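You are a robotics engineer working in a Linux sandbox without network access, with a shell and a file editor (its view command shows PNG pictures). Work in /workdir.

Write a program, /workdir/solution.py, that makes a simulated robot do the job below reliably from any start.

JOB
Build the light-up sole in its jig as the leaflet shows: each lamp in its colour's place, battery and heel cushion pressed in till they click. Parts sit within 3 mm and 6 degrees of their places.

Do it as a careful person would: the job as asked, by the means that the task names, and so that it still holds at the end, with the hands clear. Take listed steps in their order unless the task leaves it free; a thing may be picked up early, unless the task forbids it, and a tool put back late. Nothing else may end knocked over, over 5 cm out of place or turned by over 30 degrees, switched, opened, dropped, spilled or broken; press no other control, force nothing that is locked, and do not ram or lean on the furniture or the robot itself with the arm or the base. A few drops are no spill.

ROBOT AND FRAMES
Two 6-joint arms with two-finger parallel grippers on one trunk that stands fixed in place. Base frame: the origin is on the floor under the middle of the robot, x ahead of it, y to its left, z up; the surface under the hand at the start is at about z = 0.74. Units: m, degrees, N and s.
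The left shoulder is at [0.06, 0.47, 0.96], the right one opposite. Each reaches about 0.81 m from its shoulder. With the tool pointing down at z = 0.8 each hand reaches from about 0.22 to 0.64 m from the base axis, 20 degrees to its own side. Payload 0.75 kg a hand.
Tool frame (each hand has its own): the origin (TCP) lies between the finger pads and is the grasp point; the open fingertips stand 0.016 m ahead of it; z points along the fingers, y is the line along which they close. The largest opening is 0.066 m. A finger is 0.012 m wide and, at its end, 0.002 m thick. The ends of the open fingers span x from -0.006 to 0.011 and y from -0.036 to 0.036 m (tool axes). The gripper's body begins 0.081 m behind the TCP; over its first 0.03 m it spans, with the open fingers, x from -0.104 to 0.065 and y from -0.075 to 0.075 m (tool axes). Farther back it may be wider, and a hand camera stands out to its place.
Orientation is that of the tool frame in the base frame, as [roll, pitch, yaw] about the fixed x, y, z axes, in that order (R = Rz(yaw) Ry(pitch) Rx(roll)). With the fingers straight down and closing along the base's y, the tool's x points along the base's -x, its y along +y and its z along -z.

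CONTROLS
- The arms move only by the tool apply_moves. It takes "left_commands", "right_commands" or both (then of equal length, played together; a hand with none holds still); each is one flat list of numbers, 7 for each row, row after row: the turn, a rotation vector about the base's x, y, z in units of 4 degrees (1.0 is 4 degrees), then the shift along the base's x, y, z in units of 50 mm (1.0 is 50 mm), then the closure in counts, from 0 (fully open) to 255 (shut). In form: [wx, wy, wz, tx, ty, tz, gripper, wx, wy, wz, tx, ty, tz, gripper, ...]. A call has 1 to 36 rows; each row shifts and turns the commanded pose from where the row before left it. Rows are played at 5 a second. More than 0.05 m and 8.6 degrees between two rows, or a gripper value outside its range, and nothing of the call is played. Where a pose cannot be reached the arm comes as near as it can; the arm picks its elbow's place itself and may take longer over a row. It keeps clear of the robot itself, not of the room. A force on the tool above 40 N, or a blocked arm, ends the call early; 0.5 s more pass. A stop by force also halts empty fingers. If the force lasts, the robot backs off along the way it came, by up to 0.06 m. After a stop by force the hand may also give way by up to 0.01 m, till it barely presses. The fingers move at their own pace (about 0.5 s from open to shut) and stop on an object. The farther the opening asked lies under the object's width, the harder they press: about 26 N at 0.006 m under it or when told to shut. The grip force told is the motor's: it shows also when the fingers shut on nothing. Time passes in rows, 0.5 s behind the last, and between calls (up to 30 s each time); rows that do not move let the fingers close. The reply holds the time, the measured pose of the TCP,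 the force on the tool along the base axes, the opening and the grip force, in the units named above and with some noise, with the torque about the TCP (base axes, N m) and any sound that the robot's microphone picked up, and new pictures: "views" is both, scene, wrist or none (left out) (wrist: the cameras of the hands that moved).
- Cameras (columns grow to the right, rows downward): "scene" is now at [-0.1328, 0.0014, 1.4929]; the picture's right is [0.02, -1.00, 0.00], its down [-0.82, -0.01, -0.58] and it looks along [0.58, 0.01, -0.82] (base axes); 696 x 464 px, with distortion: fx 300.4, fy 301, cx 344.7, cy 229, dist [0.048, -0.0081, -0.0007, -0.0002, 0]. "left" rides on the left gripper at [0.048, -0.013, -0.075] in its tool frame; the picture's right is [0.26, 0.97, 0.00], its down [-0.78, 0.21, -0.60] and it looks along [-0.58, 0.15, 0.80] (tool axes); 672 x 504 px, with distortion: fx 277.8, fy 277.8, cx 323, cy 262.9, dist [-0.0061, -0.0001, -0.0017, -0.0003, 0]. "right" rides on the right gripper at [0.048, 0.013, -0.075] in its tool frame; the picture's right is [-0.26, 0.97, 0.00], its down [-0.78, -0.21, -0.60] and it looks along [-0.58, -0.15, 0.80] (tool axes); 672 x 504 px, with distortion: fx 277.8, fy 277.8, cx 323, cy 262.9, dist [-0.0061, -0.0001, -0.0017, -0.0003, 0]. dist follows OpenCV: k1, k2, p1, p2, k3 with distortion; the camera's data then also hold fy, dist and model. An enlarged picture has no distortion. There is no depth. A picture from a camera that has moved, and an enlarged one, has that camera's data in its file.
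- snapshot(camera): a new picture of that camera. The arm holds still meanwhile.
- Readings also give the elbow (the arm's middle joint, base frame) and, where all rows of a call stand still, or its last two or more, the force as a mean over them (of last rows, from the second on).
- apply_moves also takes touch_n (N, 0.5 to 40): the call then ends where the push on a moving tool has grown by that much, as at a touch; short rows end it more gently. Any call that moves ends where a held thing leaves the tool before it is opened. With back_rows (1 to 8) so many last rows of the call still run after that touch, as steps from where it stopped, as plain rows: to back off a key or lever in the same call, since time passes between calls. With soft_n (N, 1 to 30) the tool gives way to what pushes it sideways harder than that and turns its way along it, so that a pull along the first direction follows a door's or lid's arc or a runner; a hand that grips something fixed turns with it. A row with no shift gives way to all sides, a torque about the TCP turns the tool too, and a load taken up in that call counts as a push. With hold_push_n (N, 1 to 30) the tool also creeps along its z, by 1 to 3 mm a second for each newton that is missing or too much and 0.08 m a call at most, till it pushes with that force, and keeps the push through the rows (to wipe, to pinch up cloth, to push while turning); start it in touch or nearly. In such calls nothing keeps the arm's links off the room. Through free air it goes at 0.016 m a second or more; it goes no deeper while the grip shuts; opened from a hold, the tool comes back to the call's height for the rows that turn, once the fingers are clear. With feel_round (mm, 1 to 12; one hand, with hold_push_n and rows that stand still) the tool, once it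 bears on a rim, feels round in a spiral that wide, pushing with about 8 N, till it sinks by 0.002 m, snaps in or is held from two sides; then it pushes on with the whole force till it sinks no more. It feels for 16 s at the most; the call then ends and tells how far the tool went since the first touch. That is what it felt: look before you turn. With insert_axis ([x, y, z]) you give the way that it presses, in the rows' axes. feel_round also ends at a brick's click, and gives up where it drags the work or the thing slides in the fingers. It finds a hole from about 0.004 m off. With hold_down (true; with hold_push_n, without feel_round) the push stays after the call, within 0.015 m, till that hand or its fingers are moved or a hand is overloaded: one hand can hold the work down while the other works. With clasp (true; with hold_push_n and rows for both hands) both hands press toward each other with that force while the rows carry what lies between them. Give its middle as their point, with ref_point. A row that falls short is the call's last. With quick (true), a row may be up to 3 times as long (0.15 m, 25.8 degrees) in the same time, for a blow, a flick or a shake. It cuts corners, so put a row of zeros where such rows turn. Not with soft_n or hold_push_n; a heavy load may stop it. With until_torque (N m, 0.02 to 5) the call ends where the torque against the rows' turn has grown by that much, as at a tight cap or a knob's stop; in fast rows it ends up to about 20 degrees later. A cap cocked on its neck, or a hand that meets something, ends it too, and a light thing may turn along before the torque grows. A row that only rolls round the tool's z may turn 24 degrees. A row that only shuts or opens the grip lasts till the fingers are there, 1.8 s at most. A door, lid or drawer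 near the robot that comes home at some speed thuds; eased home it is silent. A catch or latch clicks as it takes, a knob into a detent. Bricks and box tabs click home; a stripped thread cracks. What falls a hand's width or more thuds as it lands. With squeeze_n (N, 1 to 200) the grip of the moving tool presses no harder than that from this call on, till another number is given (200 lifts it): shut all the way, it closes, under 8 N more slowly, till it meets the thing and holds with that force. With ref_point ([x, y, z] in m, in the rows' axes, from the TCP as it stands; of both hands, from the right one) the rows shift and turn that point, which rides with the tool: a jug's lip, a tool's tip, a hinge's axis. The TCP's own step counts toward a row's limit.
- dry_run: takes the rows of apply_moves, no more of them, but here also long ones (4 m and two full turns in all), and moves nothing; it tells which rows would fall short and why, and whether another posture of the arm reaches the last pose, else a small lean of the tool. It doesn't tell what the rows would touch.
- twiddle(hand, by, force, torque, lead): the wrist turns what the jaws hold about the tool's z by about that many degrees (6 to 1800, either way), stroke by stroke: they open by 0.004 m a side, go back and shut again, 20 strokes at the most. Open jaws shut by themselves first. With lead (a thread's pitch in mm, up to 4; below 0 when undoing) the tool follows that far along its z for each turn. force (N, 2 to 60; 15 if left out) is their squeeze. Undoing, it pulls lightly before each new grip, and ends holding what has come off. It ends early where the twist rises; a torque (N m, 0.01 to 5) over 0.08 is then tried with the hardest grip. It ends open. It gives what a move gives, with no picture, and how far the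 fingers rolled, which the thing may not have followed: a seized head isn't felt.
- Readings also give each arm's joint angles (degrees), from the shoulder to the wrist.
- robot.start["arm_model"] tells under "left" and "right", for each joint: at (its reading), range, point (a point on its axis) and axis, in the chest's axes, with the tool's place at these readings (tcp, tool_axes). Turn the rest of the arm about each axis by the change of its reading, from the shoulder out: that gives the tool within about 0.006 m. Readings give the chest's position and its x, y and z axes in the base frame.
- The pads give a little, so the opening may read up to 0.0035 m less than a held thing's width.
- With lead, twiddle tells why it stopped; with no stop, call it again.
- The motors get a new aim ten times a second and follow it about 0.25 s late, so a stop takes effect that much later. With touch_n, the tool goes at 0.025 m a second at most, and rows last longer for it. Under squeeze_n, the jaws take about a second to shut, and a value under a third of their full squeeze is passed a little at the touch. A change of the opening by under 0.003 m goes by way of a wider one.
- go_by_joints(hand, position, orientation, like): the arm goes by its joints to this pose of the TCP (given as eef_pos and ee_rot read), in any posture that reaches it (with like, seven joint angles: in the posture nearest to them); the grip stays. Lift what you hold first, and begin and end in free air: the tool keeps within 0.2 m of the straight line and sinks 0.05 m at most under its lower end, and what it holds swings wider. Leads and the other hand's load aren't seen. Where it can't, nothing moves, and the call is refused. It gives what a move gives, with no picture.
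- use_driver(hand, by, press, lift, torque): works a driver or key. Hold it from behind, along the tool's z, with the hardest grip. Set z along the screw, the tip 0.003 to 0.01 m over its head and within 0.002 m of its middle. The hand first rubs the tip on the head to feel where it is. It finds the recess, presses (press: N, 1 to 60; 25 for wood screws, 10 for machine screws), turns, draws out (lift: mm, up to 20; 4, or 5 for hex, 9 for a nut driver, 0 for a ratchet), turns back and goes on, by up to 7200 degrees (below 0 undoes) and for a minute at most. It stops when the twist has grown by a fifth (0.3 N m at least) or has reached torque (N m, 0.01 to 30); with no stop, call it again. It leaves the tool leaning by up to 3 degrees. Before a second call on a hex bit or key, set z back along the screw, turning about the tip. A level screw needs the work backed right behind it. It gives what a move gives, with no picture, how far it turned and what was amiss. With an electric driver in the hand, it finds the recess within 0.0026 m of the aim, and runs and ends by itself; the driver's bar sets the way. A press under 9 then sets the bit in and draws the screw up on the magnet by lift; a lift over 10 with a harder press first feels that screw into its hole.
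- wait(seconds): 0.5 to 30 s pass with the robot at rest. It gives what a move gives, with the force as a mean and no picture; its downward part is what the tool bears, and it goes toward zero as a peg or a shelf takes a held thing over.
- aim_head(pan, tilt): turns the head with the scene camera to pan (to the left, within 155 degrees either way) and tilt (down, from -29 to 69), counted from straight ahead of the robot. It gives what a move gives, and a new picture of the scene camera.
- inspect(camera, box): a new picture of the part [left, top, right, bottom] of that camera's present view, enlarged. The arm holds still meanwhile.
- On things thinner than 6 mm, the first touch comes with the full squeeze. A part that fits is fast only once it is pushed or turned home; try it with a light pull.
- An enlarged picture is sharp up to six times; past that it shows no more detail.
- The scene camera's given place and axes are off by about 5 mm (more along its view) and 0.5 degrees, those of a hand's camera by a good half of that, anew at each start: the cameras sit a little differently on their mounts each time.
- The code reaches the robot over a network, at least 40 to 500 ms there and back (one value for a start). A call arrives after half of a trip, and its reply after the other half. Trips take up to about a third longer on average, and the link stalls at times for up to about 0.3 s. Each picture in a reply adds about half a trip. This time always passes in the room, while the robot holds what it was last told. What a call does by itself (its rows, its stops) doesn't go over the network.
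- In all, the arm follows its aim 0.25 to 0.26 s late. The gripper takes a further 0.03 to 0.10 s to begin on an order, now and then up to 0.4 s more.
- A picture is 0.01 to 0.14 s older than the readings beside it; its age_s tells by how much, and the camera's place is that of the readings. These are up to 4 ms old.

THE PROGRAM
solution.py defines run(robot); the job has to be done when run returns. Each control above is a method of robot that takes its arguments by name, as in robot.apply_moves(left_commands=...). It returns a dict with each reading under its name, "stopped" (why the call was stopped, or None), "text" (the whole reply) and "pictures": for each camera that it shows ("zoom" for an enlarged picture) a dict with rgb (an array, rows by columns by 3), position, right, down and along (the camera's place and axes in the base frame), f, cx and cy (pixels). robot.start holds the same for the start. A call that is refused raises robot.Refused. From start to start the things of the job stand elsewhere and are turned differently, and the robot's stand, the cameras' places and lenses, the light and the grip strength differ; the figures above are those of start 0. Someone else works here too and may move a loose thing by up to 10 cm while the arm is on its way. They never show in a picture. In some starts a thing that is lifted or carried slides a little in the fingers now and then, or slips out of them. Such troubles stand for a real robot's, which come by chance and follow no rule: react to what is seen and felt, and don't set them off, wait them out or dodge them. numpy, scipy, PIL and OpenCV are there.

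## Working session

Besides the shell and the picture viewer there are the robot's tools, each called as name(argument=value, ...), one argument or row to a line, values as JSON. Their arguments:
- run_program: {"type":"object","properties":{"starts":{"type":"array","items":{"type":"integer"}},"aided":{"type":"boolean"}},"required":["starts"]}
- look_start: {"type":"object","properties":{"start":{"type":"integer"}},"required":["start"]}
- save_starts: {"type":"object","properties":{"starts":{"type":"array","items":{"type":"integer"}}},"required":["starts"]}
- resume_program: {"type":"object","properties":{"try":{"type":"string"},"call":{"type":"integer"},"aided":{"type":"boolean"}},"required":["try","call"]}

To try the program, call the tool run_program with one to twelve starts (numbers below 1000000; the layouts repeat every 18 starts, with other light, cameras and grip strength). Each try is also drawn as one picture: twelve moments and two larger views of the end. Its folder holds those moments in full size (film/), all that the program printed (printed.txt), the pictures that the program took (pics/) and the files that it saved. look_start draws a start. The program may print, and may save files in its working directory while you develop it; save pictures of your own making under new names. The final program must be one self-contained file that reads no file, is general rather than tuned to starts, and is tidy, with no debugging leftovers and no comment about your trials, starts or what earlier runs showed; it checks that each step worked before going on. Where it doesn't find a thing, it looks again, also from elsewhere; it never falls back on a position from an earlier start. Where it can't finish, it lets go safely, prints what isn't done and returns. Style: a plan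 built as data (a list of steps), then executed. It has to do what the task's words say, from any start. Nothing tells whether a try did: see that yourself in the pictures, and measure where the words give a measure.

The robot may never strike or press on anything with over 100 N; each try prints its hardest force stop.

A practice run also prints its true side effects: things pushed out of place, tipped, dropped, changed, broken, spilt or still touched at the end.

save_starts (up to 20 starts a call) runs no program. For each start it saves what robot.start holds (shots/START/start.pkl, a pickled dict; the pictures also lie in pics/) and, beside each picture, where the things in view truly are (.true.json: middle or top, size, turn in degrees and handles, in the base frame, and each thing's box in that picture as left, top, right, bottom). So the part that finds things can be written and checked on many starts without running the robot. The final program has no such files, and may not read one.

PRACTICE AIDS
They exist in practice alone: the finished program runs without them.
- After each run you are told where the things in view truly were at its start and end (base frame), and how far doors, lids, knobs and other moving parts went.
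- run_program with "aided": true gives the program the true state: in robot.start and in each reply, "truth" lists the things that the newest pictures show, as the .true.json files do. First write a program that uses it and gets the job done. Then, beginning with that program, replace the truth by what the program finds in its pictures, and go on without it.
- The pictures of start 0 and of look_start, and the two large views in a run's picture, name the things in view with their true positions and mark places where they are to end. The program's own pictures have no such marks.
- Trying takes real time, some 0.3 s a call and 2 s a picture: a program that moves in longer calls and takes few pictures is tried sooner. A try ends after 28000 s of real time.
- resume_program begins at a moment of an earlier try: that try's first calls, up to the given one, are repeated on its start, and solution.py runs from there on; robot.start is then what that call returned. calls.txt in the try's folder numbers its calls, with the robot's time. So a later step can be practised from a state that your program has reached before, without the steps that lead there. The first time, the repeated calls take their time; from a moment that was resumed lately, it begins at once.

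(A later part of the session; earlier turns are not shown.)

```bash
cd /workdir; cat src/40_vision.py src/50_bench.py
```

```text
# ------------------------------------------------------------------------------------------ seeing

def camera_pose(picture):
    pose = shift(*1000 * np.array(picture['position']))
    axes = np.array([picture[axis] for axis in ('right', 'down', 'along')]).T
    pose[:3, :3] = Rotation.from_matrix(axes).as_matrix()
    return pose


def sample(image, pixels, outside=None):
    border = dict(borderMode=cv2.BORDER_REPLICATE) if outside is None else dict(borderValue=outside)
    return cv2.remap(image, np.asarray(pixels, np.float32), None, cv2.INTER_LINEAR, **border)


def fill(image, outline, value=1):
    cv2.fillPoly(image, [np.round(np.asarray(outline) * 16).astype(np.int32)], value, shift=4)


def hull(points):
    return cv2.convexHull(np.asarray(points, np.float32))[:, 0]


class View:
    """A picture, with the pose of its camera and a note of what is hidden in it."""

    def __init__(self, picture, pose):
        self.rgb, self.pose = np.asarray(picture['rgb'], np.float32), pose
        self.focal = np.array([picture['f'], picture.get('fy', picture['f'])])
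        self.centre = np.array([picture['cx'], picture['cy']])
        self.bend = picture.get('dist', np.zeros(5))
        self.size = np.array(self.rgb.shape[1::-1])
        self.clear = np.ones(self.rgb.shape[:2], np.float32)
        self.tints = {}

    def pixels(self, points):
        local = put(inv(self.pose), points)
        x, y = np.moveaxis(np.clip(local[..., :2] / np.maximum(local[..., 2:], 1), -4, 4), -1, 0)
        k1, k2, p1, p2, _ = self.bend
        square = np.minimum(x * x + y * y, 3)
        swell = 1 + square * (k1 + square * k2)
        bent = np.stack([x * swell + 2 * p1 * x * y + p2 * (square + 2 * x * x),
                         y * swell + 2 * p2 * x * y + p1 * (square + 2 * y * y)], axis=-1)
        return self.centre + self.focal * bent

    def cast(self, points, z):
        """Where points appear on the level plane at this height."""
        eye = self.pose[:3, 3]
        rays = np.asarray(points) - eye
        return (eye + rays * (z - eye[2]) / np.minimum(rays[..., 2:], -1))[..., :2]

    def grain(self, point):
        """The size of a pixel at a point."""
        return put(inv(self.pose), point)[2] / self.focal[0]

    def box_round(self, points):
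        pixels = self.pixels(points)
        low, high = pixels.min(axis=0), pixels.max(axis=0)
        size = self.size * np.clip(((high - low) / self.size).max(), 1 / 6, 0.99)
        corner = np.clip((low + high - size) / 2, 0, self.size - size)
        return [int(value) for value in (*corner, *corner + size)]

    def without(self, bodies, margin=1.2):
        """The same view, with all that these convex bodies cover marked as hidden."""
        view = copy.copy(self)
        view.clear = self.clear.copy()
        for body in bodies:
            outline = hull(self.pixels(body))
            fill(view.clear, outline, 0)
            width = int(np.clip(2 * margin / self.grain(body[0]), 1, 60))
            cv2.polylines(view.clear, [np.round(outline).astype(np.int32)], True, 0, width)
        return view

    def sees(self, points):
        return sample(self.clear, self.pixels(points)[None], outside=0)[0] > 0.99

    def tint(self, name):
        """How much each pixel looks like the named colour, from 0 to 1."""
        if not self.tints:
            red, green, blue = np.moveaxis(cv2.GaussianBlur(self.rgb, (0, 0), 0.7), -1, 0)
            low, high = np.minimum(np.minimum(red, green), blue), np.maximum(np.maximum(red, green), blue)
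            value = high + 8
            blueness, strength = (blue - np.maximum(red, green)) / value, (high - low) / value
            table = (blueness > 0.1) & (blueness < 0.42) & (green > red) & (high > 60)
            usual = [np.median(image[table]) if table.mean() > 0.08 else default
                     for image, default in ((blueness, 0.25), (strength, 0.42), (high, 130))]
            self.tints = {name: np.clip(image, 0, 1) for name, image in {
                'red': (red - np.maximum(green, blue)) / value / 0.4 - 0.3,
                'green': (green - np.maximum(red, blue)) / value / 0.22 - 0.2,
                'blue': (blueness - usual[0]) / 0.24 - 0.15,
                'yellow': (np.minimum(red, green) - blue) / value / 0.4 - 0.25,
                'grey': 1.8 - 2.2 * strength / usual[1],
                'table': table * 1.0,
                'white': low / np.percentile(low, 99.5)}.items()}
            self.tints['light'] = high / usual[2]
            self.tints['dark'] = np.minimum(self.tints['grey'], np.clip(2.6 - 3.2 * self.tints['white'], 0, 1))
        return self.tints[name]


class Chart:
    """A level patch of ground, seen from straight above."""

    def __init__(self, low, high, z, step=1.0):
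        self.low, self.z, self.step = np.array(low, float), z, step
        self.shape = tuple(np.ceil((np.array(high) - self.low) / step).astype(int)[::-1])

    def cells(self, points):
        return (np.asarray(points)[..., :2] - self.low) / self.step

    def points(self, cells):
        return self.low + self.step * np.asarray(cells)

    def of(self, view, *images):
        cells = np.stack(np.meshgrid(np.arange(self.shape[1]), np.arange(self.shape[0])), axis=-1)
        ground = np.dstack([self.points(cells), np.full(self.shape, self.z)])
        pixels = view.pixels(ground)
        return [sample(image.astype(np.float32), pixels, outside=0) for image in images]

    def drawing(self, *outlines):
        image = np.zeros(self.shape, np.uint8)
        for outline in outlines:
            fill(image, self.cells(outline))
        return image


def edge_offsets(channel, pixels, normals, reach):
    """How far along each normal the channel drops from inside to outside, and by how much."""
    steps = np.arange(-reach - 3, reach + 3.01, 0.5)
    lines = pixels[:, None] + steps[:, None] * normals[:, None]
    sideways = normals[:, None, ::-1] * (1, -1)
    profiles = sum(sample(channel, lines + k * sideways) for k in (-1, 0, 1)) / 3
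    drop = -5 * gaussian_filter1d(profiles, 2, axis=1, order=1, mode='nearest')
    rows = np.arange(len(drop))
    peak = 5 + (drop * np.exp(-0.5 * (steps / reach) ** 2))[:, 5:-5].argmax(axis=1)
    peak += drop[rows[:, None], peak[:, None] + np.arange(-3, 4)].argmax(axis=1) - 3
    before, at, after = (drop[rows, peak + k] for k in (-1, 0, 1))
    return steps[peak] + 0.25 * np.clip((before - after) / np.minimum(before - 2 * at + after, -1e-9), -2, 2), at


Fit = namedtuple('Fit', 'pose share count')  # the share of the edge points in view that agree, and their number


def fit_edges(view, channel, edges, guess, spread, reach):
    """Moves a pose until its model edges lie on the picture's edges.

    edges(pose) gives points and directions in the model's axes, with the channel high on their left.
    spread tells how far the guess may be off in each of its own six freedoms; reach, in the picture.
    """
    change, grain = np.zeros(7), view.grain(guess[:3, 3])  # the seventh: how far blur swells the edges
    prior = 1 / np.r_[spread, 0.15] ** 2
    agree, inside = np.zeros(0, bool), 0
    for width in np.geomspace(max(reach / grain, 3), 2.5, 6):
        pose = guess @ nudge(change[:6])
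        points, directions = edges(pose)
        shown = view.sees(put(pose, points))
        points, directions, inside = points[shown], directions[shown], shown.sum()
        if inside < 6:
            return Fit(pose, 0, 0)
        pixels = view.pixels(put(pose, points))
        ahead = view.pixels(put(pose, points + 0.01 * directions)) - pixels
        normals = ahead[:, ::-1] * (-1, 1) / np.maximum(norm(ahead, axis=1, keepdims=True), 1e-12)
        offsets, drops = edge_offsets(channel, pixels, normals, round(width * 2) / 2)
        offsets, strong = offsets - change[6] / grain, drops > 0.08
        slopes = [((view.pixels(put(guess @ nudge(change[:6] + step), points)) - pixels) * normals).sum(axis=1) * 100
                  for step in np.eye(6) / 100]
        slopes = np.column_stack(slopes + [np.full(inside, 1 / grain)])
        noise, move = max(0.2 / grain, 0.4), np.zeros(7)
        for tolerance in np.geomspace(width, max(width / 6, noise / 2), 6):
            weights = strong / (1 + ((offsets - slopes @ move) / tolerance) ** 2) ** 2 / noise ** 2
            move = np.linalg.solve(slopes.T @ (slopes * weights[:, None]) + np.diag(prior),
                                   slopes.T @ (weights * offsets) - prior * change)
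        change = change + move
        agree = strong & (np.abs(offsets - slopes @ move) < max(0.4 / grain, 0.8))
    return Fit(guess @ nudge(change[:6]), agree.sum() / inside, agree.sum())


def outline_edges(outline, z, hole=False, spacing=1.5):
    points, directions = trace(at_height(outline, z), spacing)
    return points, -directions if hole else directions


def sole_edges(steps):
    """The edges of the outsole's top face, with the mouths of these steps."""
    mouths = [outline_edges(step.mouth + step.seat[:2], 0, hole=True) for step in steps if step.mouth is not None]
    return join([outline_edges(OUTSOLE, 0)] + mouths)


def match_sole(view, around, reach, yaws, scales=(1,)):
    """The outsole's rough pose, from its white face and three pockets."""
    chart = Chart(around[:2, 3] - reach - 125, around[:2, 3] + reach + 125, SOLE_Z, step=2.0)
    white, = chart.of(view, view.tint('white'))
    stencil, best = Chart((-125, -125), (125, 125), 0, step=2.0), (-1, around)
    for yaw, scale in itertools.product(yaws, scales):
        spin = turn('z', yaw_of(around) + yaw)
        outlines = [OUTSOLE] + [step.mouth + step.seat[:2] for step in PLAN[:3]]
        face, *pockets = (scale * put(spin, at_height(outline, 0)) for outline in outlines)
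        pattern = (stencil.drawing(face) - stencil.drawing(*pockets)).astype(np.float32)
        near = cv2.dilate(stencil.drawing(face), np.ones((13, 13), np.uint8))
        pattern = (pattern - pattern[near > 0].mean()) * near
        _, score, _, corner = cv2.minMaxLoc(cv2.matchTemplate(white, pattern / norm(pattern), cv2.TM_CCORR))
        if score > best[0]:
            eye = view.pose[:3, 3]
            middle = np.r_[chart.points(corner) + 125, SOLE_Z]
            best = score, shift(*eye + (middle - eye) / scale) @ spin
    return best[1]


def fit_sole(view, guess, steps, spread, reach):
    edges = sole_edges(steps)
    return fit_edges(view, view.tint('white'), lambda pose: edges, guess, spread, reach)


def part_edges(view, kind, pose, sunk):
    """The edges by which a part is measured: its outline as this view has it, or that of its top."""
    if kind is MIDSOLE:
        return join([outline_edges(kind.outline, kind.height),
                     outline_edges(circle(30.8) + HEEL_HOLE, kind.height, hole=True)])
    if kind is BATTERY:
        return outline_edges(inset(kind.outline, 0.2), kind.height, spacing=1.0)
    corners = kind.above(sunk)
    rim = cv2.convexHull(view.pixels(put(pose, corners)).astype(np.float32), clockwise=True, returnPoints=False)
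    points, directions = trace(corners[rim[:, 0]], 1.0)
    if kind not in LAMPS:
        return points, directions
    dome = points[:, 2] > 12  # a lamp's side mirrors what is round it
    return join([(points[dome], directions[dome]), outline_edges(circle(4.6), kind.height, hole=True, spacing=0.8)])


def fit_part(view, kind, guess, spread, reach, sunk=0):
    channel = view.tint({MIDSOLE: 'white', BATTERY: 'white', STIFFENER: 'dark'}.get(kind, kind.tint))
    spread = (*spread[:5], 0.01 if kind.repeat == ROUND else spread[5])
    return fit_edges(view, channel, lambda pose: part_edges(view, kind, pose, sunk), guess, spread, reach)


def shadow(view, chart, kind, pose):
    """The area that a part covers in a chart."""
    if kind is MIDSOLE:
        image = chart.drawing(*(view.cast(put(pose, at_height(kind.outline, z)), chart.z) for z in (0, 8, kind.height)))
        return image - chart.drawing(view.cast(put(pose, at_height(circle(22) + HEEL_HOLE, 12)), chart.z)) * image
    corners = kind.top if kind is BATTERY else kind.corners
    return chart.drawing(hull(view.cast(put(pose, corners), chart.z)))


def explain(view, chart, blob, kinds):
    """The part on the table that best accounts for a blob, and how well (from 0 to 1)."""
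    middle = np.argwhere(blob).mean(axis=0)[::-1]
    best = 0, None
    for kind in kinds:
        for yaw in range(0, kind.repeat, 10 if kind.repeat == ROUND else 6):
            pose = shift(*chart.points(middle), TABLE_Z) @ turn('z', yaw)
            cover = shadow(view, chart, kind, pose)
            if not 0.4 < cover.sum() / blob.sum() < 2.5:
                break
            pose = shift(*(middle - np.argwhere(cover).mean(axis=0)[::-1]) * chart.step) @ pose
            cover = shadow(view, chart, kind, pose)
            score = (cover & blob).sum() / (cover | blob).sum()
            if score > best[0]:
                best = score, Part(kind, pose)
    return best


def find_parts(view, chart, jig, sole):
    """The loose parts that lie whole within a chart of this view."""
    tints = list(dict.fromkeys(kind.tint for kind in KINDS))
    clear, *images = chart.of(view, view.clear, *map(view.tint, tints))
    unseen = cv2.dilate(np.pad(clear[1:-1, 1:-1] < 0.99, 1, constant_values=True).astype(np.uint8), np.ones((3, 3)))
    parts = []
    for tint, image in zip(tints, images):
        taken = chart.drawing(*(hull(view.cast(body, chart.z)) for body in (jig if tint == 'grey' else sole)))
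        taken = cv2.dilate(taken, np.ones((int(5 / chart.step) | 1,) * 2))
        mask = ((image > 0.5) & (taken == 0)).astype(np.uint8)
        width = int((5 if tint == 'grey' else 2) / chart.step) | 1
        mask = cv2.morphologyEx(mask, cv2.MORPH_OPEN, cv2.getStructuringElement(cv2.MORPH_ELLIPSE, (width, width)))
        for border in cv2.findContours(mask, cv2.RETR_EXTERNAL, cv2.CHAIN_APPROX_NONE)[0]:
            area = cv2.contourArea(border) * chart.step ** 2
            if not 60 < area < 22000 or unseen[border[:, 0, 1], border[:, 0, 0]].mean() > 0.25:
                continue
            outline = chart.points(border[:, 0])
            room = 15 + 0.3 * math.sqrt(area)
            patch = Chart(outline.min(axis=0) - room, outline.max(axis=0) + room, chart.z, chart.step)
            blob = patch.drawing(outline if area > 6000 else hull(outline))
            if area > 6000:
                blob &= patch.of(view, view.tint('light'))[0] > 0.45
            score, part = explain(view, patch, blob, [kind for kind in KINDS if kind.tint == tint])
            if score > 0.55:
                parts.append((score, part))
    return parts


def find_newcomer(view, earlier, kind, middle):
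    """The pose of a part that lies near the jig now and did not in an earlier view, or None."""
    reach = np.array([85, 165]) + 2 * kind.radius
    chart = Chart(middle[:2] - reach, middle[:2] + reach, SOLE_Z)
    now, before = (np.dstack(chart.of(seen, *cv2.split(cv2.GaussianBlur(seen.rgb, (0, 0), 1)))) for seen in (view, earlier))
    before *= np.median(now, axis=(0, 1)) / np.median(before, axis=(0, 1))
    changed = np.clip(np.abs(now - before).max(axis=2) / (0.2 * before.max(axis=2) + 12) - 0.4, 0, 1)
    changed = cv2.morphologyEx(changed, cv2.MORPH_OPEN, np.ones((3, 3)))
    room = kind.radius + kind.height + 8
    stencil, best = Chart(middle[:2] - room, middle[:2] + room, SOLE_Z), (0.35, None)
    for yaw in range(0, kind.repeat, 10 if kind.repeat == ROUND else 4):
        pose = shift(*middle[:2], SOLE_Z) @ turn('z', yaw)
        layers = [view.cast(put(pose, at_height(kind.outline, z)), SOLE_Z) for z in np.linspace(0, kind.height, 5)]
        cover = stencil.drawing(*layers)
        inner, outer = cover - cv2.erode(cover, np.ones((11, 11))), cv2.dilate(cover, np.ones((11, 11))) - cover
        pattern = (inner / inner.sum() - outer / outer.sum()).astype(np.float32)
        _, score, _, corner = cv2.minMaxLoc(cv2.matchTemplate(changed, pattern, cv2.TM_CCORR))
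        if score > best[0]:
            best = score, shift(*chart.points(corner) - stencil.low) @ pose
    note('newcomer', kind.name, best[0])
    return best[1]


# --------------------------------------------------------------------------------------- the bench

class Terrain:
    """How high things stand over the table, with a small and with a generous margin round them."""

    chart = Chart((-300, -1100), (1200, 1100), TABLE_Z)

    def __init__(self, bodies):
        self.heights = {}
        for name, margin in (('tight', 1.5), ('roomy', 7)):
            image = self.heights[name] = np.zeros(self.chart.shape, np.uint8)
            for body in sorted(bodies, key=lambda body: body[:, 2].max()):
                outline, height = hull(self.chart.cells(body)), int(np.clip(body[:, 2].max() - TABLE_Z + 0.5, 0, 255))
                fill(image, outline, height)
                cv2.polylines(image, [np.round(outline).astype(np.int32)], True, height, int(2 * margin))

    def under(self, points, margin='tight'):
        cells = np.clip(self.chart.cells(points) + 0.5, 0, np.array(self.chart.shape[::-1]) - 1).astype(int)
        return TABLE_Z + self.heights[margin][cells[:, 1], cells[:, 0]]

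    def clearance(self, points, margin='tight'):
        """How far the points stay above the things on the table."""
        ground = self.under(points, margin)
        return np.where(ground > TABLE_Z, points[:, 2] - ground, 99).min()


ROBOT_STAND = block((-300, 185), (-800, 800), (TABLE_Z, 835))


class Bench:
    """What the scene camera tells: where the sole, the leaflet and the loose parts are."""

    def __init__(self, link):
        self.link, self.loose, self.done = link, [], []
        for tilt in (45, 38, 52):
            self.overview = link.call('aim_head', pan=0, tilt=tilt)['pictures']['scene']
            self.eye = camera_pose(self.overview)
            guess = match_sole(View(self.overview, self.eye), shift(520, 0, SOLE_Z) @ turn('z', -90),
                               np.array([180, 420]), range(-30, 31, 5))
            view = self.look(put(guess, block((-150, 150), (-70, 70), [0])))
            guess = match_sole(view, guess, np.array([16, 16]), range(-4, 5, 2))
            fit = fit_sole(view, guess, PLAN, (15, 15, 10, 1, 1, 3), 4)
            if fit.share > 0.7:
                break
        else:
            raise Setback('the outsole is not to be seen')
        self.sole = level(fit.pose, SOLE_Z)
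        self.eye = self.sole @ inv(fit.pose) @ self.eye
        plates = [block((-134.5, 134.5), (-65, 65), (-22, -14)), block((-156, 156), (-13, 13), (-22, -19))]
        bolts = [block((x - 5, x + 5), (-5, 5), (-22, -15)) for x in (-145.5, 145.5)]
        pins = [block((x - 5.5, x + 5.5), (y - 5.5, y + 5.5), (-14, -5)) for x, y in JIG_PINS]
        self.outsole = put(self.sole, np.vstack([at_height(inset(OUTSOLE, -1), z) for z in (-14, 0)]))
        self.jig = [put(self.sole, body) for body in plates + bolts + pins] + [self.outsole]
        self.frame = put(self.sole, block((-165, 165), (-70, 70), [0]))
        self.close_up = self.in_order = self.look(self.frame)  # now, and when the last step was done
        self.find_table()

    def look(self, at):
        box = View(self.overview, self.eye).box_round(at)
        return View(self.link.call('inspect', camera='scene', box=box)['pictures']['zoom'], self.eye)

    def find_table(self):
        """Finds how wide the table is, and the leaflet that stands on it."""
        view, chart = View(self.overview, self.eye), Chart((230, -1000), (900, 1000), TABLE_Z, step=3.0)
        table, = chart.of(view, view.tint('table'))
        across = chart.points(np.argwhere(table[:, 20:120].mean(axis=1) > 0.4) * (0, 1))[:, 1]
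        self.span = across.min() + 15, across.max() - 15
        cover = (table < 0.5) & (chart.drawing(block((230, 905), self.span, [0])[[0, 1, 3, 2]]) > 0)
        cover = (cover & (chart.drawing(*map(hull, (body[:, :2] for body in self.jig))) == 0)).astype(np.uint8)
        cover = cv2.morphologyEx(cv2.morphologyEx(cover, cv2.MORPH_CLOSE, np.ones((3, 3))), cv2.MORPH_OPEN, np.ones((41, 15)))
        self.leaflet = []
        for border in cv2.findContours(cover, cv2.RETR_EXTERNAL, cv2.CHAIN_APPROX_NONE)[0]:
            outline = chart.points(border[:, 0])
            if outline[:, 0].max() > 890:
                foot = np.array([outline[(outline @ (1, -side)).argmin()] + (-6, 8 * side) for side in (-1, 1)])
                self.leaflet.append(np.vstack([at_height(foot + (back, 0), z)
                                               for back in (0, 160) for z in (TABLE_Z, 1020)]))

    def survey(self):
        """Looks over the table and the sole. The arms have to be out of the way."""
        low, high = self.span
        found = []
        for left, right in ((low, low + 0.6 * (high - low)), (high - 0.6 * (high - low), high)):
            found += self.parts_in(self.look(block((330, 860), (left, right), [TABLE_Z])))
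        self.loose = []
        self.take_note(found)
        self.close_up = self.look(self.frame)
        view = self.close_up.without(self.built(self.done + self.to_do()[:1]))
        fit = fit_sole(view, self.sole, self.to_do(), (2, 2, 0.01, 0.01, 0.01, 1.5), 2.5)
        if fit.share > 0.8:
            self.sole = level(fit.pose, SOLE_Z)
        if any(part.kind is MIDSOLE for part in self.loose):
            self.done = [step for step in self.done if self.rise_of(step, sure=0.25)[2] < 3]

    def parts_in(self, view):
        chart = Chart((200, self.span[0]), (880, self.span[1]), TABLE_Z + 8)
        found = find_parts(view.without(self.leaflet, margin=0), chart, self.jig + self.built(self.done),
                           [self.outsole] + self.built(self.done))
        return [(score, self.settled(part, view)) for score, part in found]

    def take_note(self, found):
        for _, part in sorted(found, key=lambda entry: -entry[0]):
            if all(norm(part.pose[:2, 3] - other.pose[:2, 3]) > max(part.kind.radius, other.kind.radius) * 0.4 + 6
                   for other in self.loose):
                self.loose.append(part)

    def settled(self, part, view):
        """The part, slid along the line of sight till it rests on the table, the jig or the sole."""
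        heights = np.arange(790, TABLE_Z - 1, -1)
        feet = np.array([[*view.cast(part.pose[:3, 3], z), z] for z in heights])
        foot = feet[np.argmax(Terrain(self.jig + self.built(self.done)).under(feet) >= heights)]
        return Part(part.kind, shift(*foot - part.pose[:3, 3]) @ part.pose)

    def rise_of(self, step, sure=0.45):
        """The highest point of a part that is in its opening, seen from its seat's top; else infinite."""
        kind, seat = step.kind, self.seat(step)
        lean = 0.5 if kind in LAMPS else 3
        fit = fit_part(self.close_up, kind, seat, (0.7, 0.3, 4, lean, lean, 1), 3, step.depth)
        top = put(inv(seat) @ fit.pose, kind.top)
        moved = top - kind.top
        note('rise', kind.name, fit.share, moved[:, 2].min(), moved[:, 2].max(), norm(moved[:, :2], axis=1).max())
        if fit.share < sure or moved[:, 2].min() < -2.5 or norm(moved[:, :2], axis=1).max() > 2.5:
            return np.full(3, math.inf)
        return top[top[:, 2].argmax()] - (0, 0, kind.height)

    def add_stray(self, kind):
        """Looks on the jig and the sole for a part of this kind, if one is not accounted for."""
        if sum(part.kind is kind for part in self.loose) < sum(step.kind is kind for step in self.to_do()):
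            pose = find_newcomer(self.close_up, self.in_order, kind, self.sole[:3, 3])
            if pose is not None:
                self.take_note([(0, self.settled(Part(kind, pose), self.close_up))])

    def accept(self, step):
        self.done.append(step)
        self.in_order = self.close_up

    def to_do(self):
        return [step for step in PLAN if step not in self.done]

    def seat(self, step):
        return self.sole @ shift(*step.seat)

    def built(self, steps):
        return [put(self.seat(step), step.kind.above(step.depth)) for step in steps]

    def terrain(self, without=None, after=None):
        """The things on the table but for one loose part, as they are now or will be after these steps."""
        loose = [put(part.pose, part.kind.corners) for part in self.loose if part is not without]
        return Terrain([ROBOT_STAND] + self.jig + self.leaflet + self.built(after or self.done) + loose)
```

```bash
cd /workdir; cat src/60_planner.py src/70_job.py
```

```text
# ------------------------------------------------------------------------------- choosing the grasp

TILTS = (0, 10, 18, 25, 32, 38, 43, 46, -25, -38, -44, -50)  # below zero, the camera is under the hand
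HOVER = 48.0  # how far above its grasp the hand looks at a part

# hold: the tool's pose in the part's axes. opening: that of the jaws as they go round the part.
Grasp = namedtuple('Grasp', 'cost risk arm hold grip opening')
Stance = namedtuple('Stance', 'cost pose joints')  # pose: the part's
Carry = namedtuple('Carry', 'cost grasp start end to_seat')


def tip_down(heading, tilt):
    """The tool with the lower corner of its fingertips at the origin's height, and close beside it."""
    corner = np.array([math.copysign(TIP_HALF, -tilt), 0, 0])
    tool = tool_pointing(heading + 180 * (tilt < 0), tilt) @ shift(*-TIP - corner * min(abs(tilt) / 25, 0.8))
    return shift(z=-put(tool, TIP + corner)[2]) @ tool


def grasps_of(kind, arms):
    grasps = []
    for arm, grip, tilt, play in itertools.product(arms, kind.grips, TILTS, (13, 7)):
        if play > 7 or grip.width + play < FULL_OPENING - 2:
            cost = ((abs(tilt) - 25) / 22) ** 2 + (tilt > 43) + 2 * (tilt < 0) + 2 * (play == 7) + 0.3 * grip.risk
            hold = shift(grip.x, grip.y, kind.height - grip.depth) @ tip_down(grip.heading, tilt)
            grasps.append(Grasp(cost, grip.risk if tilt >= 0 else math.inf, arm, hold, grip,
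                                min(grip.width + play, FULL_OPENING)))
    return sorted(grasps, key=lambda grasp: grasp.cost)


def stances(arm, hold, poses, terrain, opening):
    """Those poses of a part at which this hold is within reach and clear of other things, best first."""
    points, found = gripper_points(opening), []
    for pose in poses:
        tool = pose @ hold
        joints = arm.solve(tool)
        if joints is None or arm.solve(shift(z=HOVER) @ tool) is None:
            continue
        placed = put(tool, points)
        if terrain.clearance(placed) < 0.5 or placed[:, 2].min() < TABLE_Z + 1:
            continue
        strain = np.array([(joints[1] - 62) / 6, (abs(joints[3]) - 60) / 50, (30 - joints[4]) / 15,
                           (abs(joints[5]) - 158) / 12])
        crowding = np.clip(1 - terrain.clearance(placed, 'roomy') / 4, 0, 2)
        found.append(Stance((np.maximum(strain, 0) ** 2).sum() + crowding, pose, joints))
    return sorted(found, key=lambda stance: stance.cost)


def cheapest(options):
    return min(filter(None, options), key=lambda option: option.cost, default=None)


def pair_up(grasp, starts, ends, to_seat):
    cost = grasp.cost + (grasp.risk if to_seat else 0)
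    return cheapest(Carry(cost + start.cost + end.cost + abs(start.joints[5] - end.joints[5]) / 250,
                          grasp, start.pose, end.pose, to_seat) for start in starts for end in ends)


def best_few(options, weight=0):
    """Of pairs of a grasp and its stances, the cheapest few for each arm."""
    options = sorted((option for option in options if option[1]),
                     key=lambda option: option[0].cost + option[1][0].cost + (option[0].risk if weight else 0))
    return [option for side in ('left', 'right') for option in [o for o in options if o[0].arm.side == side][:5]]


def free_spots(kind, terrain):
    """Places near the robot where a part may be put down."""
    footprint = at_height(inset(kind.outline, -14), 0)
    footprint = np.vstack([footprint * (scale, scale, 1) for scale in (0.2, 0.5, 0.75, 1)])
    for x, y, yaw in itertools.product(range(300, 526, 45), range(-390, 411, 50),
                                       range(0, kind.repeat, 30 if kind.repeat == 360 else 45)):
        spot = shift(x, y, TABLE_Z) @ turn('z', yaw)
        ground = put(spot, footprint)
        if terrain.clearance(ground, 'roomy') > 0 and ground[:, 0].min() > 235:
            yield spot


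def set_depth(step, room):
    """How far the jaws can take a part into its opening, with so much of it standing out under them."""
    return step.depth if step.kind is MIDSOLE else min(step.depth, room)


def can_take(arms, part, terrain):
    return any(stances(grasp.arm, grasp.hold, part.kind.alike(part.pose), terrain, grasp.opening)
               for grasp in grasps_of(part.kind, arms) if grasp.cost < 3)


def plan_carry(bench, arms, step, part, direct):
    """How to take a part straight to its seat, or else to a free spot from which a hand can; or None."""
    kind, terrain = part.kind, bench.terrain(without=part)

    def at(grasp, poses):
        return stances(grasp.arm, grasp.hold, poses, terrain, grasp.opening)

    def at_seat(grasp):
        for short in (0, 1, 2.5):
            depth = set_depth(step, kind.height - grasp.grip.depth - 1) - short
            seats = kind.alike(bench.seat(step) @ shift(z=step.depth - depth))[:1 if kind is BATTERY else None]
            found = depth > 2.9 and stances(grasp.arm, grasp.hold, seats, terrain, grasp.grip.width + 5)
            if found:
                return [stance._replace(cost=stance.cost + 1.2 * short) for stance in found]
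        return []

    best, takers, setters = None, [], []
    for grasp in grasps_of(kind, arms):
        if best and best.cost < min(grasp.cost, 4):
            break
        takers.append((grasp, at(grasp, kind.alike(part.pose))))
        setters.append((grasp, at_seat(grasp) if grasp.risk < math.inf else []))
        if direct:
            best = cheapest([best, pair_up(grasp, takers[-1][1], setters[-1][1], True)])
    if best and best.cost < 4:
        return best
    takers, setters = best_few(takers), best_few(setters, 1)
    for spot in free_spots(kind, terrain):
        poses = kind.alike(spot)[::3 if kind.repeat == ROUND else 1]
        first = cheapest(pair_up(grasp, starts, at(grasp, poses), False) for grasp, starts in takers)
        if first and not (best and best.cost < first.cost):
            second = cheapest(pair_up(grasp, at(grasp, poses), ends, True) for grasp, ends in setters)
            cost = first.cost + (second.cost if second else 20 + spot[0, 3] / 50)
            best = cheapest([best, first._replace(cost=cost + 2 + norm(spot[:2, 3] - part.pose[:2, 3]) / 600)])
    return best


def plan_press(bench, arms, point):
    """The arm, and the pose of its tool, that best set the shut fingertips on a point."""
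    terrain, offers = bench.terrain(), []
    poses = [shift(*point) @ turn('z', yaw) for yaw in range(0, 360, ROUND)]
    for arm, tilt in itertools.product(arms, TILTS[:8]):
        for stance in stances(arm, shift(z=3) @ tip_down(0, tilt), poses, terrain, 0)[:1]:
            offers.append((stance.cost + (tilt / 30) ** 2, arm, stance.pose @ tip_down(0, tilt)))
    if not offers:
        raise Setback('no hand can reach to press')
    return min(offers, key=lambda offer: offer[0])[1:]


def plan_sightings(arm, bench, count=6):
    """Postures from which the hand sees the outsole, chosen to tell the most about the arm's errors."""
    terrain, points, offers = bench.terrain(), gripper_points(FULL_OPENING), []
    towards = math.degrees(math.atan2(*(bench.sole[:2, 3] - arm.shoulder[:2])[::-1]))
    for heading, tilt in itertools.product((-110, -80, -55, -25, 25, 55, 80, 110), (5, 20, 35, 50, 60)):
        for distance in (190, 230, 280, 340):
            tool = tool_pointing(towards + heading, tilt)
            tool = shift(*bench.sole[:3, 3] - put(tool @ arm.mount, distance * np.array([0, -0.39, 0.92]))) @ tool
            joints, placed = arm.solve(tool), put(tool, points)
            if (joints is not None and joints[4] > 20 and placed[:, 2].min() > 825
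                    and all(terrain.clearance(placed + (side, 0, 0), 'roomy') > 35 for side in (-30, 0, 30))):
                slopes = [gap(arm.camera(joints), arm.camera(joints, arm.errors + step)) for step in np.eye(15) / 10]
                offers.append((joints, 10 * np.array(slopes) / np.repeat([0.4, 0.15], 3) * 200 / distance))
                break
    knowledge, chosen = np.diag(1 / ERROR_SPREAD ** 2), []
    while offers and len(chosen) < count:
        gains = [np.linalg.slogdet(knowledge + slopes @ slopes.T)[1] for _, slopes in offers]
        joints, slopes = offers.pop(int(np.argmax(gains)))
        knowledge = knowledge + slopes @ slopes.T
        chosen.append(joints)
    return sorted(chosen, key=lambda joints: joints[5])


# ----------------------------------------------------------------------------------------- the job

ATTEMPTS = 8  # for each step
SEATED = 1.8  # how far above its seat a part may seem to be


class Job:
    def __init__(self, robot):
        self.link = Link(robot)
        self.arms = [Arm(self.link, side) for side in ('left', 'right')]
        self.bench = None
        self.attempts, self.presses, self.clicked = Counter(), Counter(), set()

    def park(self, arm):
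        terrain = self.bench.terrain() if self.bench else Terrain([])
        arm.travel(np.array([-25, -30, 120, 0, 85, np.clip(arm.joints[5], -120, 120)]), terrain)
        if not arm.in_step:
            arm.get_in_step()

    def prepare(self):
        for arm in self.arms:
            self.park(arm)
        self.bench = Bench(self.link)
        self.bench.survey()
        for arm in self.arms:
            self.calibrate(arm)
            self.park(arm)
        for _ in range(4):
            self.bench.survey()
            if not self.attempt(self.gather):
                break

    def calibrate(self, arm):
        sole = self.bench.sole
        for joints in plan_sightings(arm, self.bench):
            arm.travel(joints, self.bench.terrain())
            doubt = 60 if len(arm.sightings) < 2 else 30
            view = arm.look(put(sole, at_height(inset(OUTSOLE, -0.6 * doubt), 0)))
            guess = match_sole(view, sole, np.array([doubt, doubt]), range(-9, 10, 3), (0.88, 0.94, 1, 1.06, 1.12))
            fit = fit_sole(view, guess, PLAN, (15, 15, 15, 6, 6, 6), 7)
            fit = fit_sole(view, fit.pose, PLAN, (15, 15, 15, 6, 6, 6), 2)
            if fit.share > 0.7 and fit.count > 300:
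                arm.sightings.append((arm.joints, sole @ inv(fit.pose) @ view.pose))
                misfit = arm.calibrate()
            note('sighting', arm.side, arm.joints, fit.share, fit.count, gap(sole, fit.pose))
        if len(arm.sightings) < 4:
            raise Setback(f'the {arm.side} hand does not see the outsole well enough')
        note('calibrated', arm.errors, np.abs(misfit * np.repeat([0.4, 0.15], 3)).max(axis=0))

    # ---- taking and putting down

    def measure_loose(self, arm, kind, pose):
        """The pose of a loose part, from the hand's camera."""
        room = kind.radius + 28
        view = arm.look(put(pose, at_height(circle(2 * room, 8), 8)))
        flat = pose[2, 3] == TABLE_Z
        if kind is MIDSOLE:
            fit = fit_part(view, kind, pose, (8, 8, 1, 0.3, 0.3, 8) if flat else (10, 10, 10, 5, 5, 8), 6)
            fit = fit_part(view, kind, fit.pose, (3, 3, 1, 1, 1, 3), 3)
            note('loose', kind.name, fit.share, fit.count, gap(pose, fit.pose))
            if fit.share < 0.6:
                raise Setback('the midsole is no longer where it was')
            return level(fit.pose, TABLE_Z) if flat and lean_of(fit.pose) < 1.2 else fit.pose
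        if not flat:
            fit = fit_part(view, kind, pose, (6, 6, 1, 1, 1, 10), 6)
            centres = [put(seen, (0, 0, kind.height / 2)) for seen in (pose, fit.pose)]
            centre = crossing((self.bench.eye[:3, 3], centres[0]), (view.pose[:3, 3], centres[1]))
            note('stray', kind.name, fit.share, fit.count, gap(pose, fit.pose), centre - centres[0])
            return shift(*centre - centres[1]) @ fit.pose if fit.share > 0.25 else pose
        chart = Chart(pose[:2, 3] - room - 15, pose[:2, 3] + room + 15, TABLE_Z + 8, step=0.5)
        near = [part.pose for _, part in find_parts(view, chart, self.bench.jig, [self.bench.outsole])
                if part.kind is kind]
        if not near:
            raise Setback(f'the {kind.name} is no longer where it was')
        found = min(near, key=lambda other: norm(other[:2, 3] - pose[:2, 3]))
        twist = 0 if kind.repeat == ROUND else wrap(yaw_of(found) - yaw_of(pose), kind.repeat)
        guess = shift(*found[:3, 3]) @ turn('z', yaw_of(pose) + twist)
        fit = fit_part(view, kind, guess, (8, 8, 1, 0.3, 0.3, 8), 3)
        note('loose', kind.name, fit.share, fit.count, gap(guess, fit.pose), gap(pose, fit.pose)[[0, 1, 5]])
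        if fit.share < 0.4:
            raise Setback(f'the {kind.name} does not look as it should')
        if norm(fit.pose[:2, 3] - pose[:2, 3]) > 12 or abs(twist) > 15:
            raise Setback(f'the {kind.name} has been moved')
        return level(fit.pose, TABLE_Z) if arm.tool()[2, 0] > -0.2 else pose

    def measure_held(self, arm, kind, held, view, doubt):
        """The pose of the held part in the tool's axes, or None if it is not about where it was."""
        fit = fit_part(view, kind, arm.tool() @ held, (doubt, doubt, 0.2, 0.4, 0.4, 3), doubt)
        note('held', fit.share, fit.count, gap(held, inv(arm.tool()) @ fit.pose))
        return inv(arm.tool()) @ fit.pose if fit.share > 0.3 else None

    def pick(self, part, carry):
        """Takes a part up. Returns its pose in the tool's axes."""
        kind, (_, _, arm, hold, grip, opening) = part.kind, carry.grasp
        arm.closure = 255 * (1 - opening / FULL_OPENING)
        arm.travel(arm.must_solve(shift(z=HOVER) @ carry.start @ hold), self.bench.terrain(without=part))
        pose = self.measure_loose(arm, kind, carry.start)
        descent, play = Descent(arm, inv(hold), pose), (opening - grip.width) / 2
        for _ in range(5):
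            descent.rise(grip.depth + 9)
            if not any(norm(descent.sink(grip.depth + over)[:2]) < max(play / 3, 1.5) for over in (5, 4, 3.5, 3)):
                continue
            for height in (3, 1, 0, -0.5, -1):
                miss = descent.sink(height)
                if miss[2] < 0.9:
                    break
            if -1.6 < miss[2] < 0.9 and norm(miss[:2]) < 2.2:
                break
        else:
            raise Setback(f'the fingers do not get round the {kind.name}')
        arm.set_jaws(0)
        note('grip', kind.name, grip.width, arm.opening, arm.reading('grasp_force'))
        if not -6 < arm.opening - grip.width < 4:
            arm.set_jaws(opening)
            raise Setback(f'the jaws missed the {kind.name}')
        held = inv(arm.tool()) @ pose
        held[1, 3] = inv(hold)[1, 3]
        view = arm.look(put(pose, at_height(circle(2 * kind.radius + 50, 8), 8)))
        seen = self.measure_held(arm, kind, held, view, 2.5)
        return held if seen is None else seen

    def bring(self, grasp, kind, held, pose, terrain):
        """Lifts the held part and takes it to a place above this pose."""
        arm = grasp.arm
        load = put(held, kind.corners)
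        arm.glide(shift(z=max(CARRY_Z + 2 - put(arm.tool(), load)[:, 2].min(), 12)) @ arm.tool())
        arm.travel(arm.must_solve(shift(z=max(CARRY_Z + 1 - pose[2, 3], 14)) @ pose @ grasp.hold), terrain, load)
        if arm.opening < grasp.grip.width - 6:
            raise Setback(f'the {kind.name} has slipped out of the fingers')

    def lay_down(self, grasp, kind, held, pose, terrain):
        arm = grasp.arm
        self.bring(grasp, kind, held, pose, terrain)
        descent = Descent(arm, held, pose)
        descent.rise(12)
        descent.sink(4)
        descent.bear([(0, 0, z) for z in (2, 0, -1, -1)], (0, 0, 0.5, 1.5))
        arm.set_jaws(grasp.opening)

    # ---- setting in

    def sight(self, arm, step, held):
        """Measures the held part and, in the same picture, what it is to go into.

        Returns the part's pose in the tool's axes, and the pose of the sole.
        """
        bench, kind = self.bench, step.kind
        view = arm.look(put(bench.seat(step), at_height(circle(max(130, 2.4 * kind.radius), 8), 8)))
        _keep(view, 'hover', held=held, tool=arm.tool(), kind=kind.name, sole=bench.sole, done=len(bench.done))
        seen = self.measure_held(arm, kind, held, view, 2)
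        if seen is None or norm(seen[:3, 3] - held[:3, 3]) > 2:
            raise Setback(f'the {kind.name} has slid in the fingers')
        view = view.without([put(arm.tool() @ seen, kind.corners)])
        if step.base:
            base = next(other for other in PLAN if other.kind is step.base)
            fit = fit_part(view, base.kind, bench.seat(base), (3, 3, 0.7, 0.3, 0.3, 2), 2.5, base.depth)
            sole = fit.pose @ inv(shift(*base.seat))
        else:
            fit = fit_sole(view.without(bench.built(bench.done)), bench.sole, bench.to_do(), (3, 3, 1, 0.4, 0.4, 1), 3)
            sole = fit.pose
        note('base', fit.share, fit.count, gap(bench.seat(step), sole @ shift(*step.seat)))
        return seen, sole if fit.share > 0.6 else bench.sole

    def set_in(self, step, carry, held):
        """Finds the opening with the held part, and lets go of it there."""
        arm, kind = carry.grasp.arm, step.kind
        mouth = level(inv(self.bench.sole) @ carry.end, step.rim)
        planned = step.rim - (carry.end[2, 3] - SOLE_Z)
        depth = min(planned + 1, set_depth(step, put(inv(held), TIP - (TIP_HALF, 0, 0))[2]))
        aside = shift(x={MIDSOLE: -75, CUSHION: -42}.get(kind, 0))
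        for _ in range(2):
            arm.glide(shift(z=11) @ aside @ self.bench.sole @ mouth @ inv(held))
            held, sole = self.sight(arm, step, held)
            descent = Descent(arm, held, sole @ mouth)
            if aside[0, 3]:
                descent.rise(10)
            for height in (6, 4, 3, 2.5):
                descent.sink(height)
            miss = descent.bear([(0, 0, z) for z in (1.5, 0.5, -0.5, -1, -1, -1)], (0, 0, 0, 0.5, 1, 1.5))
            for radius in (0.8, 1, 1.2, 1.5, 1.8, 2.2):
                before = miss[2]
                if before < 0.7 - depth:
                    break
                descent.trim[[0, 1, 5]] -= 0.5 * miss[[0, 1, 5]]
                miss = descent.bear(list(at_height(circle(2 * radius, 6), -1)) + [(0, 0, -1)], 1.5)
                if before - 0.3 < miss[2] < -0.55 * depth:
                    break
            note('SET', kind.name, depth, miss)
            if miss[2] < -0.55 * depth:
                arm.set_jaws(carry.grasp.grip.width + 5)
                return
            descent.rise(11, pace=5)
        raise Setback(f'the {kind.name} does not go in')

    def fetch(self, step):
        """Takes a part of the step's kind to its seat, or to a place from which that can be done."""
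        bench, kind = self.bench, step.kind
        bench.add_stray(kind)
        if not any(part.kind is kind for part in bench.loose):
            self.search(kind)
        plans = [(plan_carry(bench, self.arms, step, part, direct=part.pose[2, 3] == TABLE_Z), part)
                 for part in bench.loose if part.kind is kind]
        plans = [(carry, part) for carry, part in plans if carry]
        if not plans:
            raise Setback(f'no {kind.name} is to be seen within reach')
        self.move(step, *min(plans, key=lambda plan: (plan[1].pose[2, 3] == TABLE_Z, plan[0].cost)))

    def gather(self):
        """Brings a part nearer that the built sole would shut in. Returns whether there was one."""
        bench = self.bench
        for part in bench.loose:
            last = max(index for index, step in enumerate(PLAN) if step.kind is part.kind)
            if last and not can_take(self.arms, part, bench.terrain(without=part, after=PLAN[:last])):
                carry = plan_carry(bench, self.arms, PLAN[last], part, direct=False)
                if carry:
                    self.move(PLAN[last], carry, part)
                    return True
        return False

    def move(self, step, carry, part):
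        bench, kind = self.bench, step.kind
        grasp, terrain = carry.grasp, bench.terrain(without=part)
        note('PLAN', kind.name, grasp.arm.side, carry.to_seat, carry.cost, grasp.grip.width, 'tilt', 180 - lean_of(grasp.hold), grasp.grip.depth, grasp.opening, part.pose[:3, 3], grasp.arm.solve(carry.start @ grasp.hold), grasp.arm.solve(carry.end @ grasp.hold))
        held = self.pick(part, carry)
        try:
            if carry.to_seat:
                self.bring(grasp, kind, held, carry.end, terrain)
                self.set_in(step, carry, held)
            else:
                self.lay_down(grasp, kind, held, carry.end, terrain)
        except Setback as setback:
            if grasp.arm.opening < grasp.grip.width - 6 or 'left the tool' in str(setback):
                raise
            print(f'Putting it back: {setback}')
            self.lay_down(grasp, kind, held, carry.start, terrain)

    def press(self, step, rise):
        """Presses a part that is in its opening home with the shut fingertips, harder and harder."""
        kind = step.kind
        along = np.clip(0.4 * rise[0], -40, 40) if kind.radius > 25 else 0
        point = put(self.bench.seat(step), (along, 0, kind.height))
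        arm, tool = plan_press(self.bench, self.arms, point)
        note('PRESS', kind.name, arm.side, rise, 180 - lean_of(tool))
        arm.closure = 255
        arm.travel(arm.must_solve(shift(z=32) @ tool), self.bench.terrain())
        descent, clicks = Descent(arm, inv(tool) @ shift(*point), shift(*point)), self.link.clicks
        descent.rise(16)
        for height in (11, 9, 7):
            descent.sink(height)
        descent.bear([(0, 0, z) for z in (5, 3.5, 2, 1, 0)], 0)
        for push in (1, 2.5, 4, 6, 8, 10) if step.base else (1, 2, 3):
            clicked = self.link.clicks > clicks
            descent.bear([(0, 0, 0)] * 2 if step.base else at_height(circle(3, 6), 0), push)
            if clicked:
                break
        descent.rise(32)

    def search(self, kind):
        """Looks for a part with the hands' cameras, from high over the table."""
        for arm in self.arms:
            for waist in (60, 35, 10):
                arm.travel(np.array([waist, 10, 85, 0, 65, 0]), self.bench.terrain())
                self.bench.take_note(entry for entry in self.bench.parts_in(arm.look()) if entry[1].kind is kind)
            self.park(arm)
            if any(part.kind is kind for part in self.bench.loose):
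                return

    def withdraw(self):
        """Takes both hands, open, out of the way."""
        for arm in self.arms:
            if arm.joints[1] > -20:
                if arm.closure == 255 and arm.opening > 3:
                    arm.set_jaws(arm.opening + 8)
                arm.glide(shift(z=max(15, 815 - arm.tool()[2, 3])) @ arm.tool())
                self.park(arm)

    # ---- the plan

    def advance(self):
        """Checks the first open step and does the next thing that it needs. Returns False to give up."""
        bench = self.bench
        bench.survey()
        step = bench.to_do()[0]
        rise = bench.rise_of(step)
        _keep(bench.close_up, 'check', sole=bench.sole, done=len(bench.done))
        if rise[2] < SEATED and (not step.base or step in self.clicked or self.presses[step] >= 2):
            bench.accept(step)
            note('DONE', step.kind.name)
            return True
        self.attempts[step] += 1
        if self.attempts[step] > ATTEMPTS:
            return False
        clicks = self.link.clicks
        if rise[2] < 0.85 * step.depth and self.presses[step] < 2:
            self.presses[step] += 1
            self.attempt(self.press, step, rise)
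        else:
            self.presses[step] = 0
            self.clicked.discard(step)
            self.attempt(self.fetch, step)
        if self.link.clicks > clicks:
            self.clicked.add(step)
        return True

    def attempt(self, action, *arguments):
        """Does an action and then withdraws the hands. Returns its result, or True after a setback."""
        try:
            return action(*arguments)
        except Setback as setback:
            note('SETBACK', setback)
            return True
        finally:
            self.withdraw()
```

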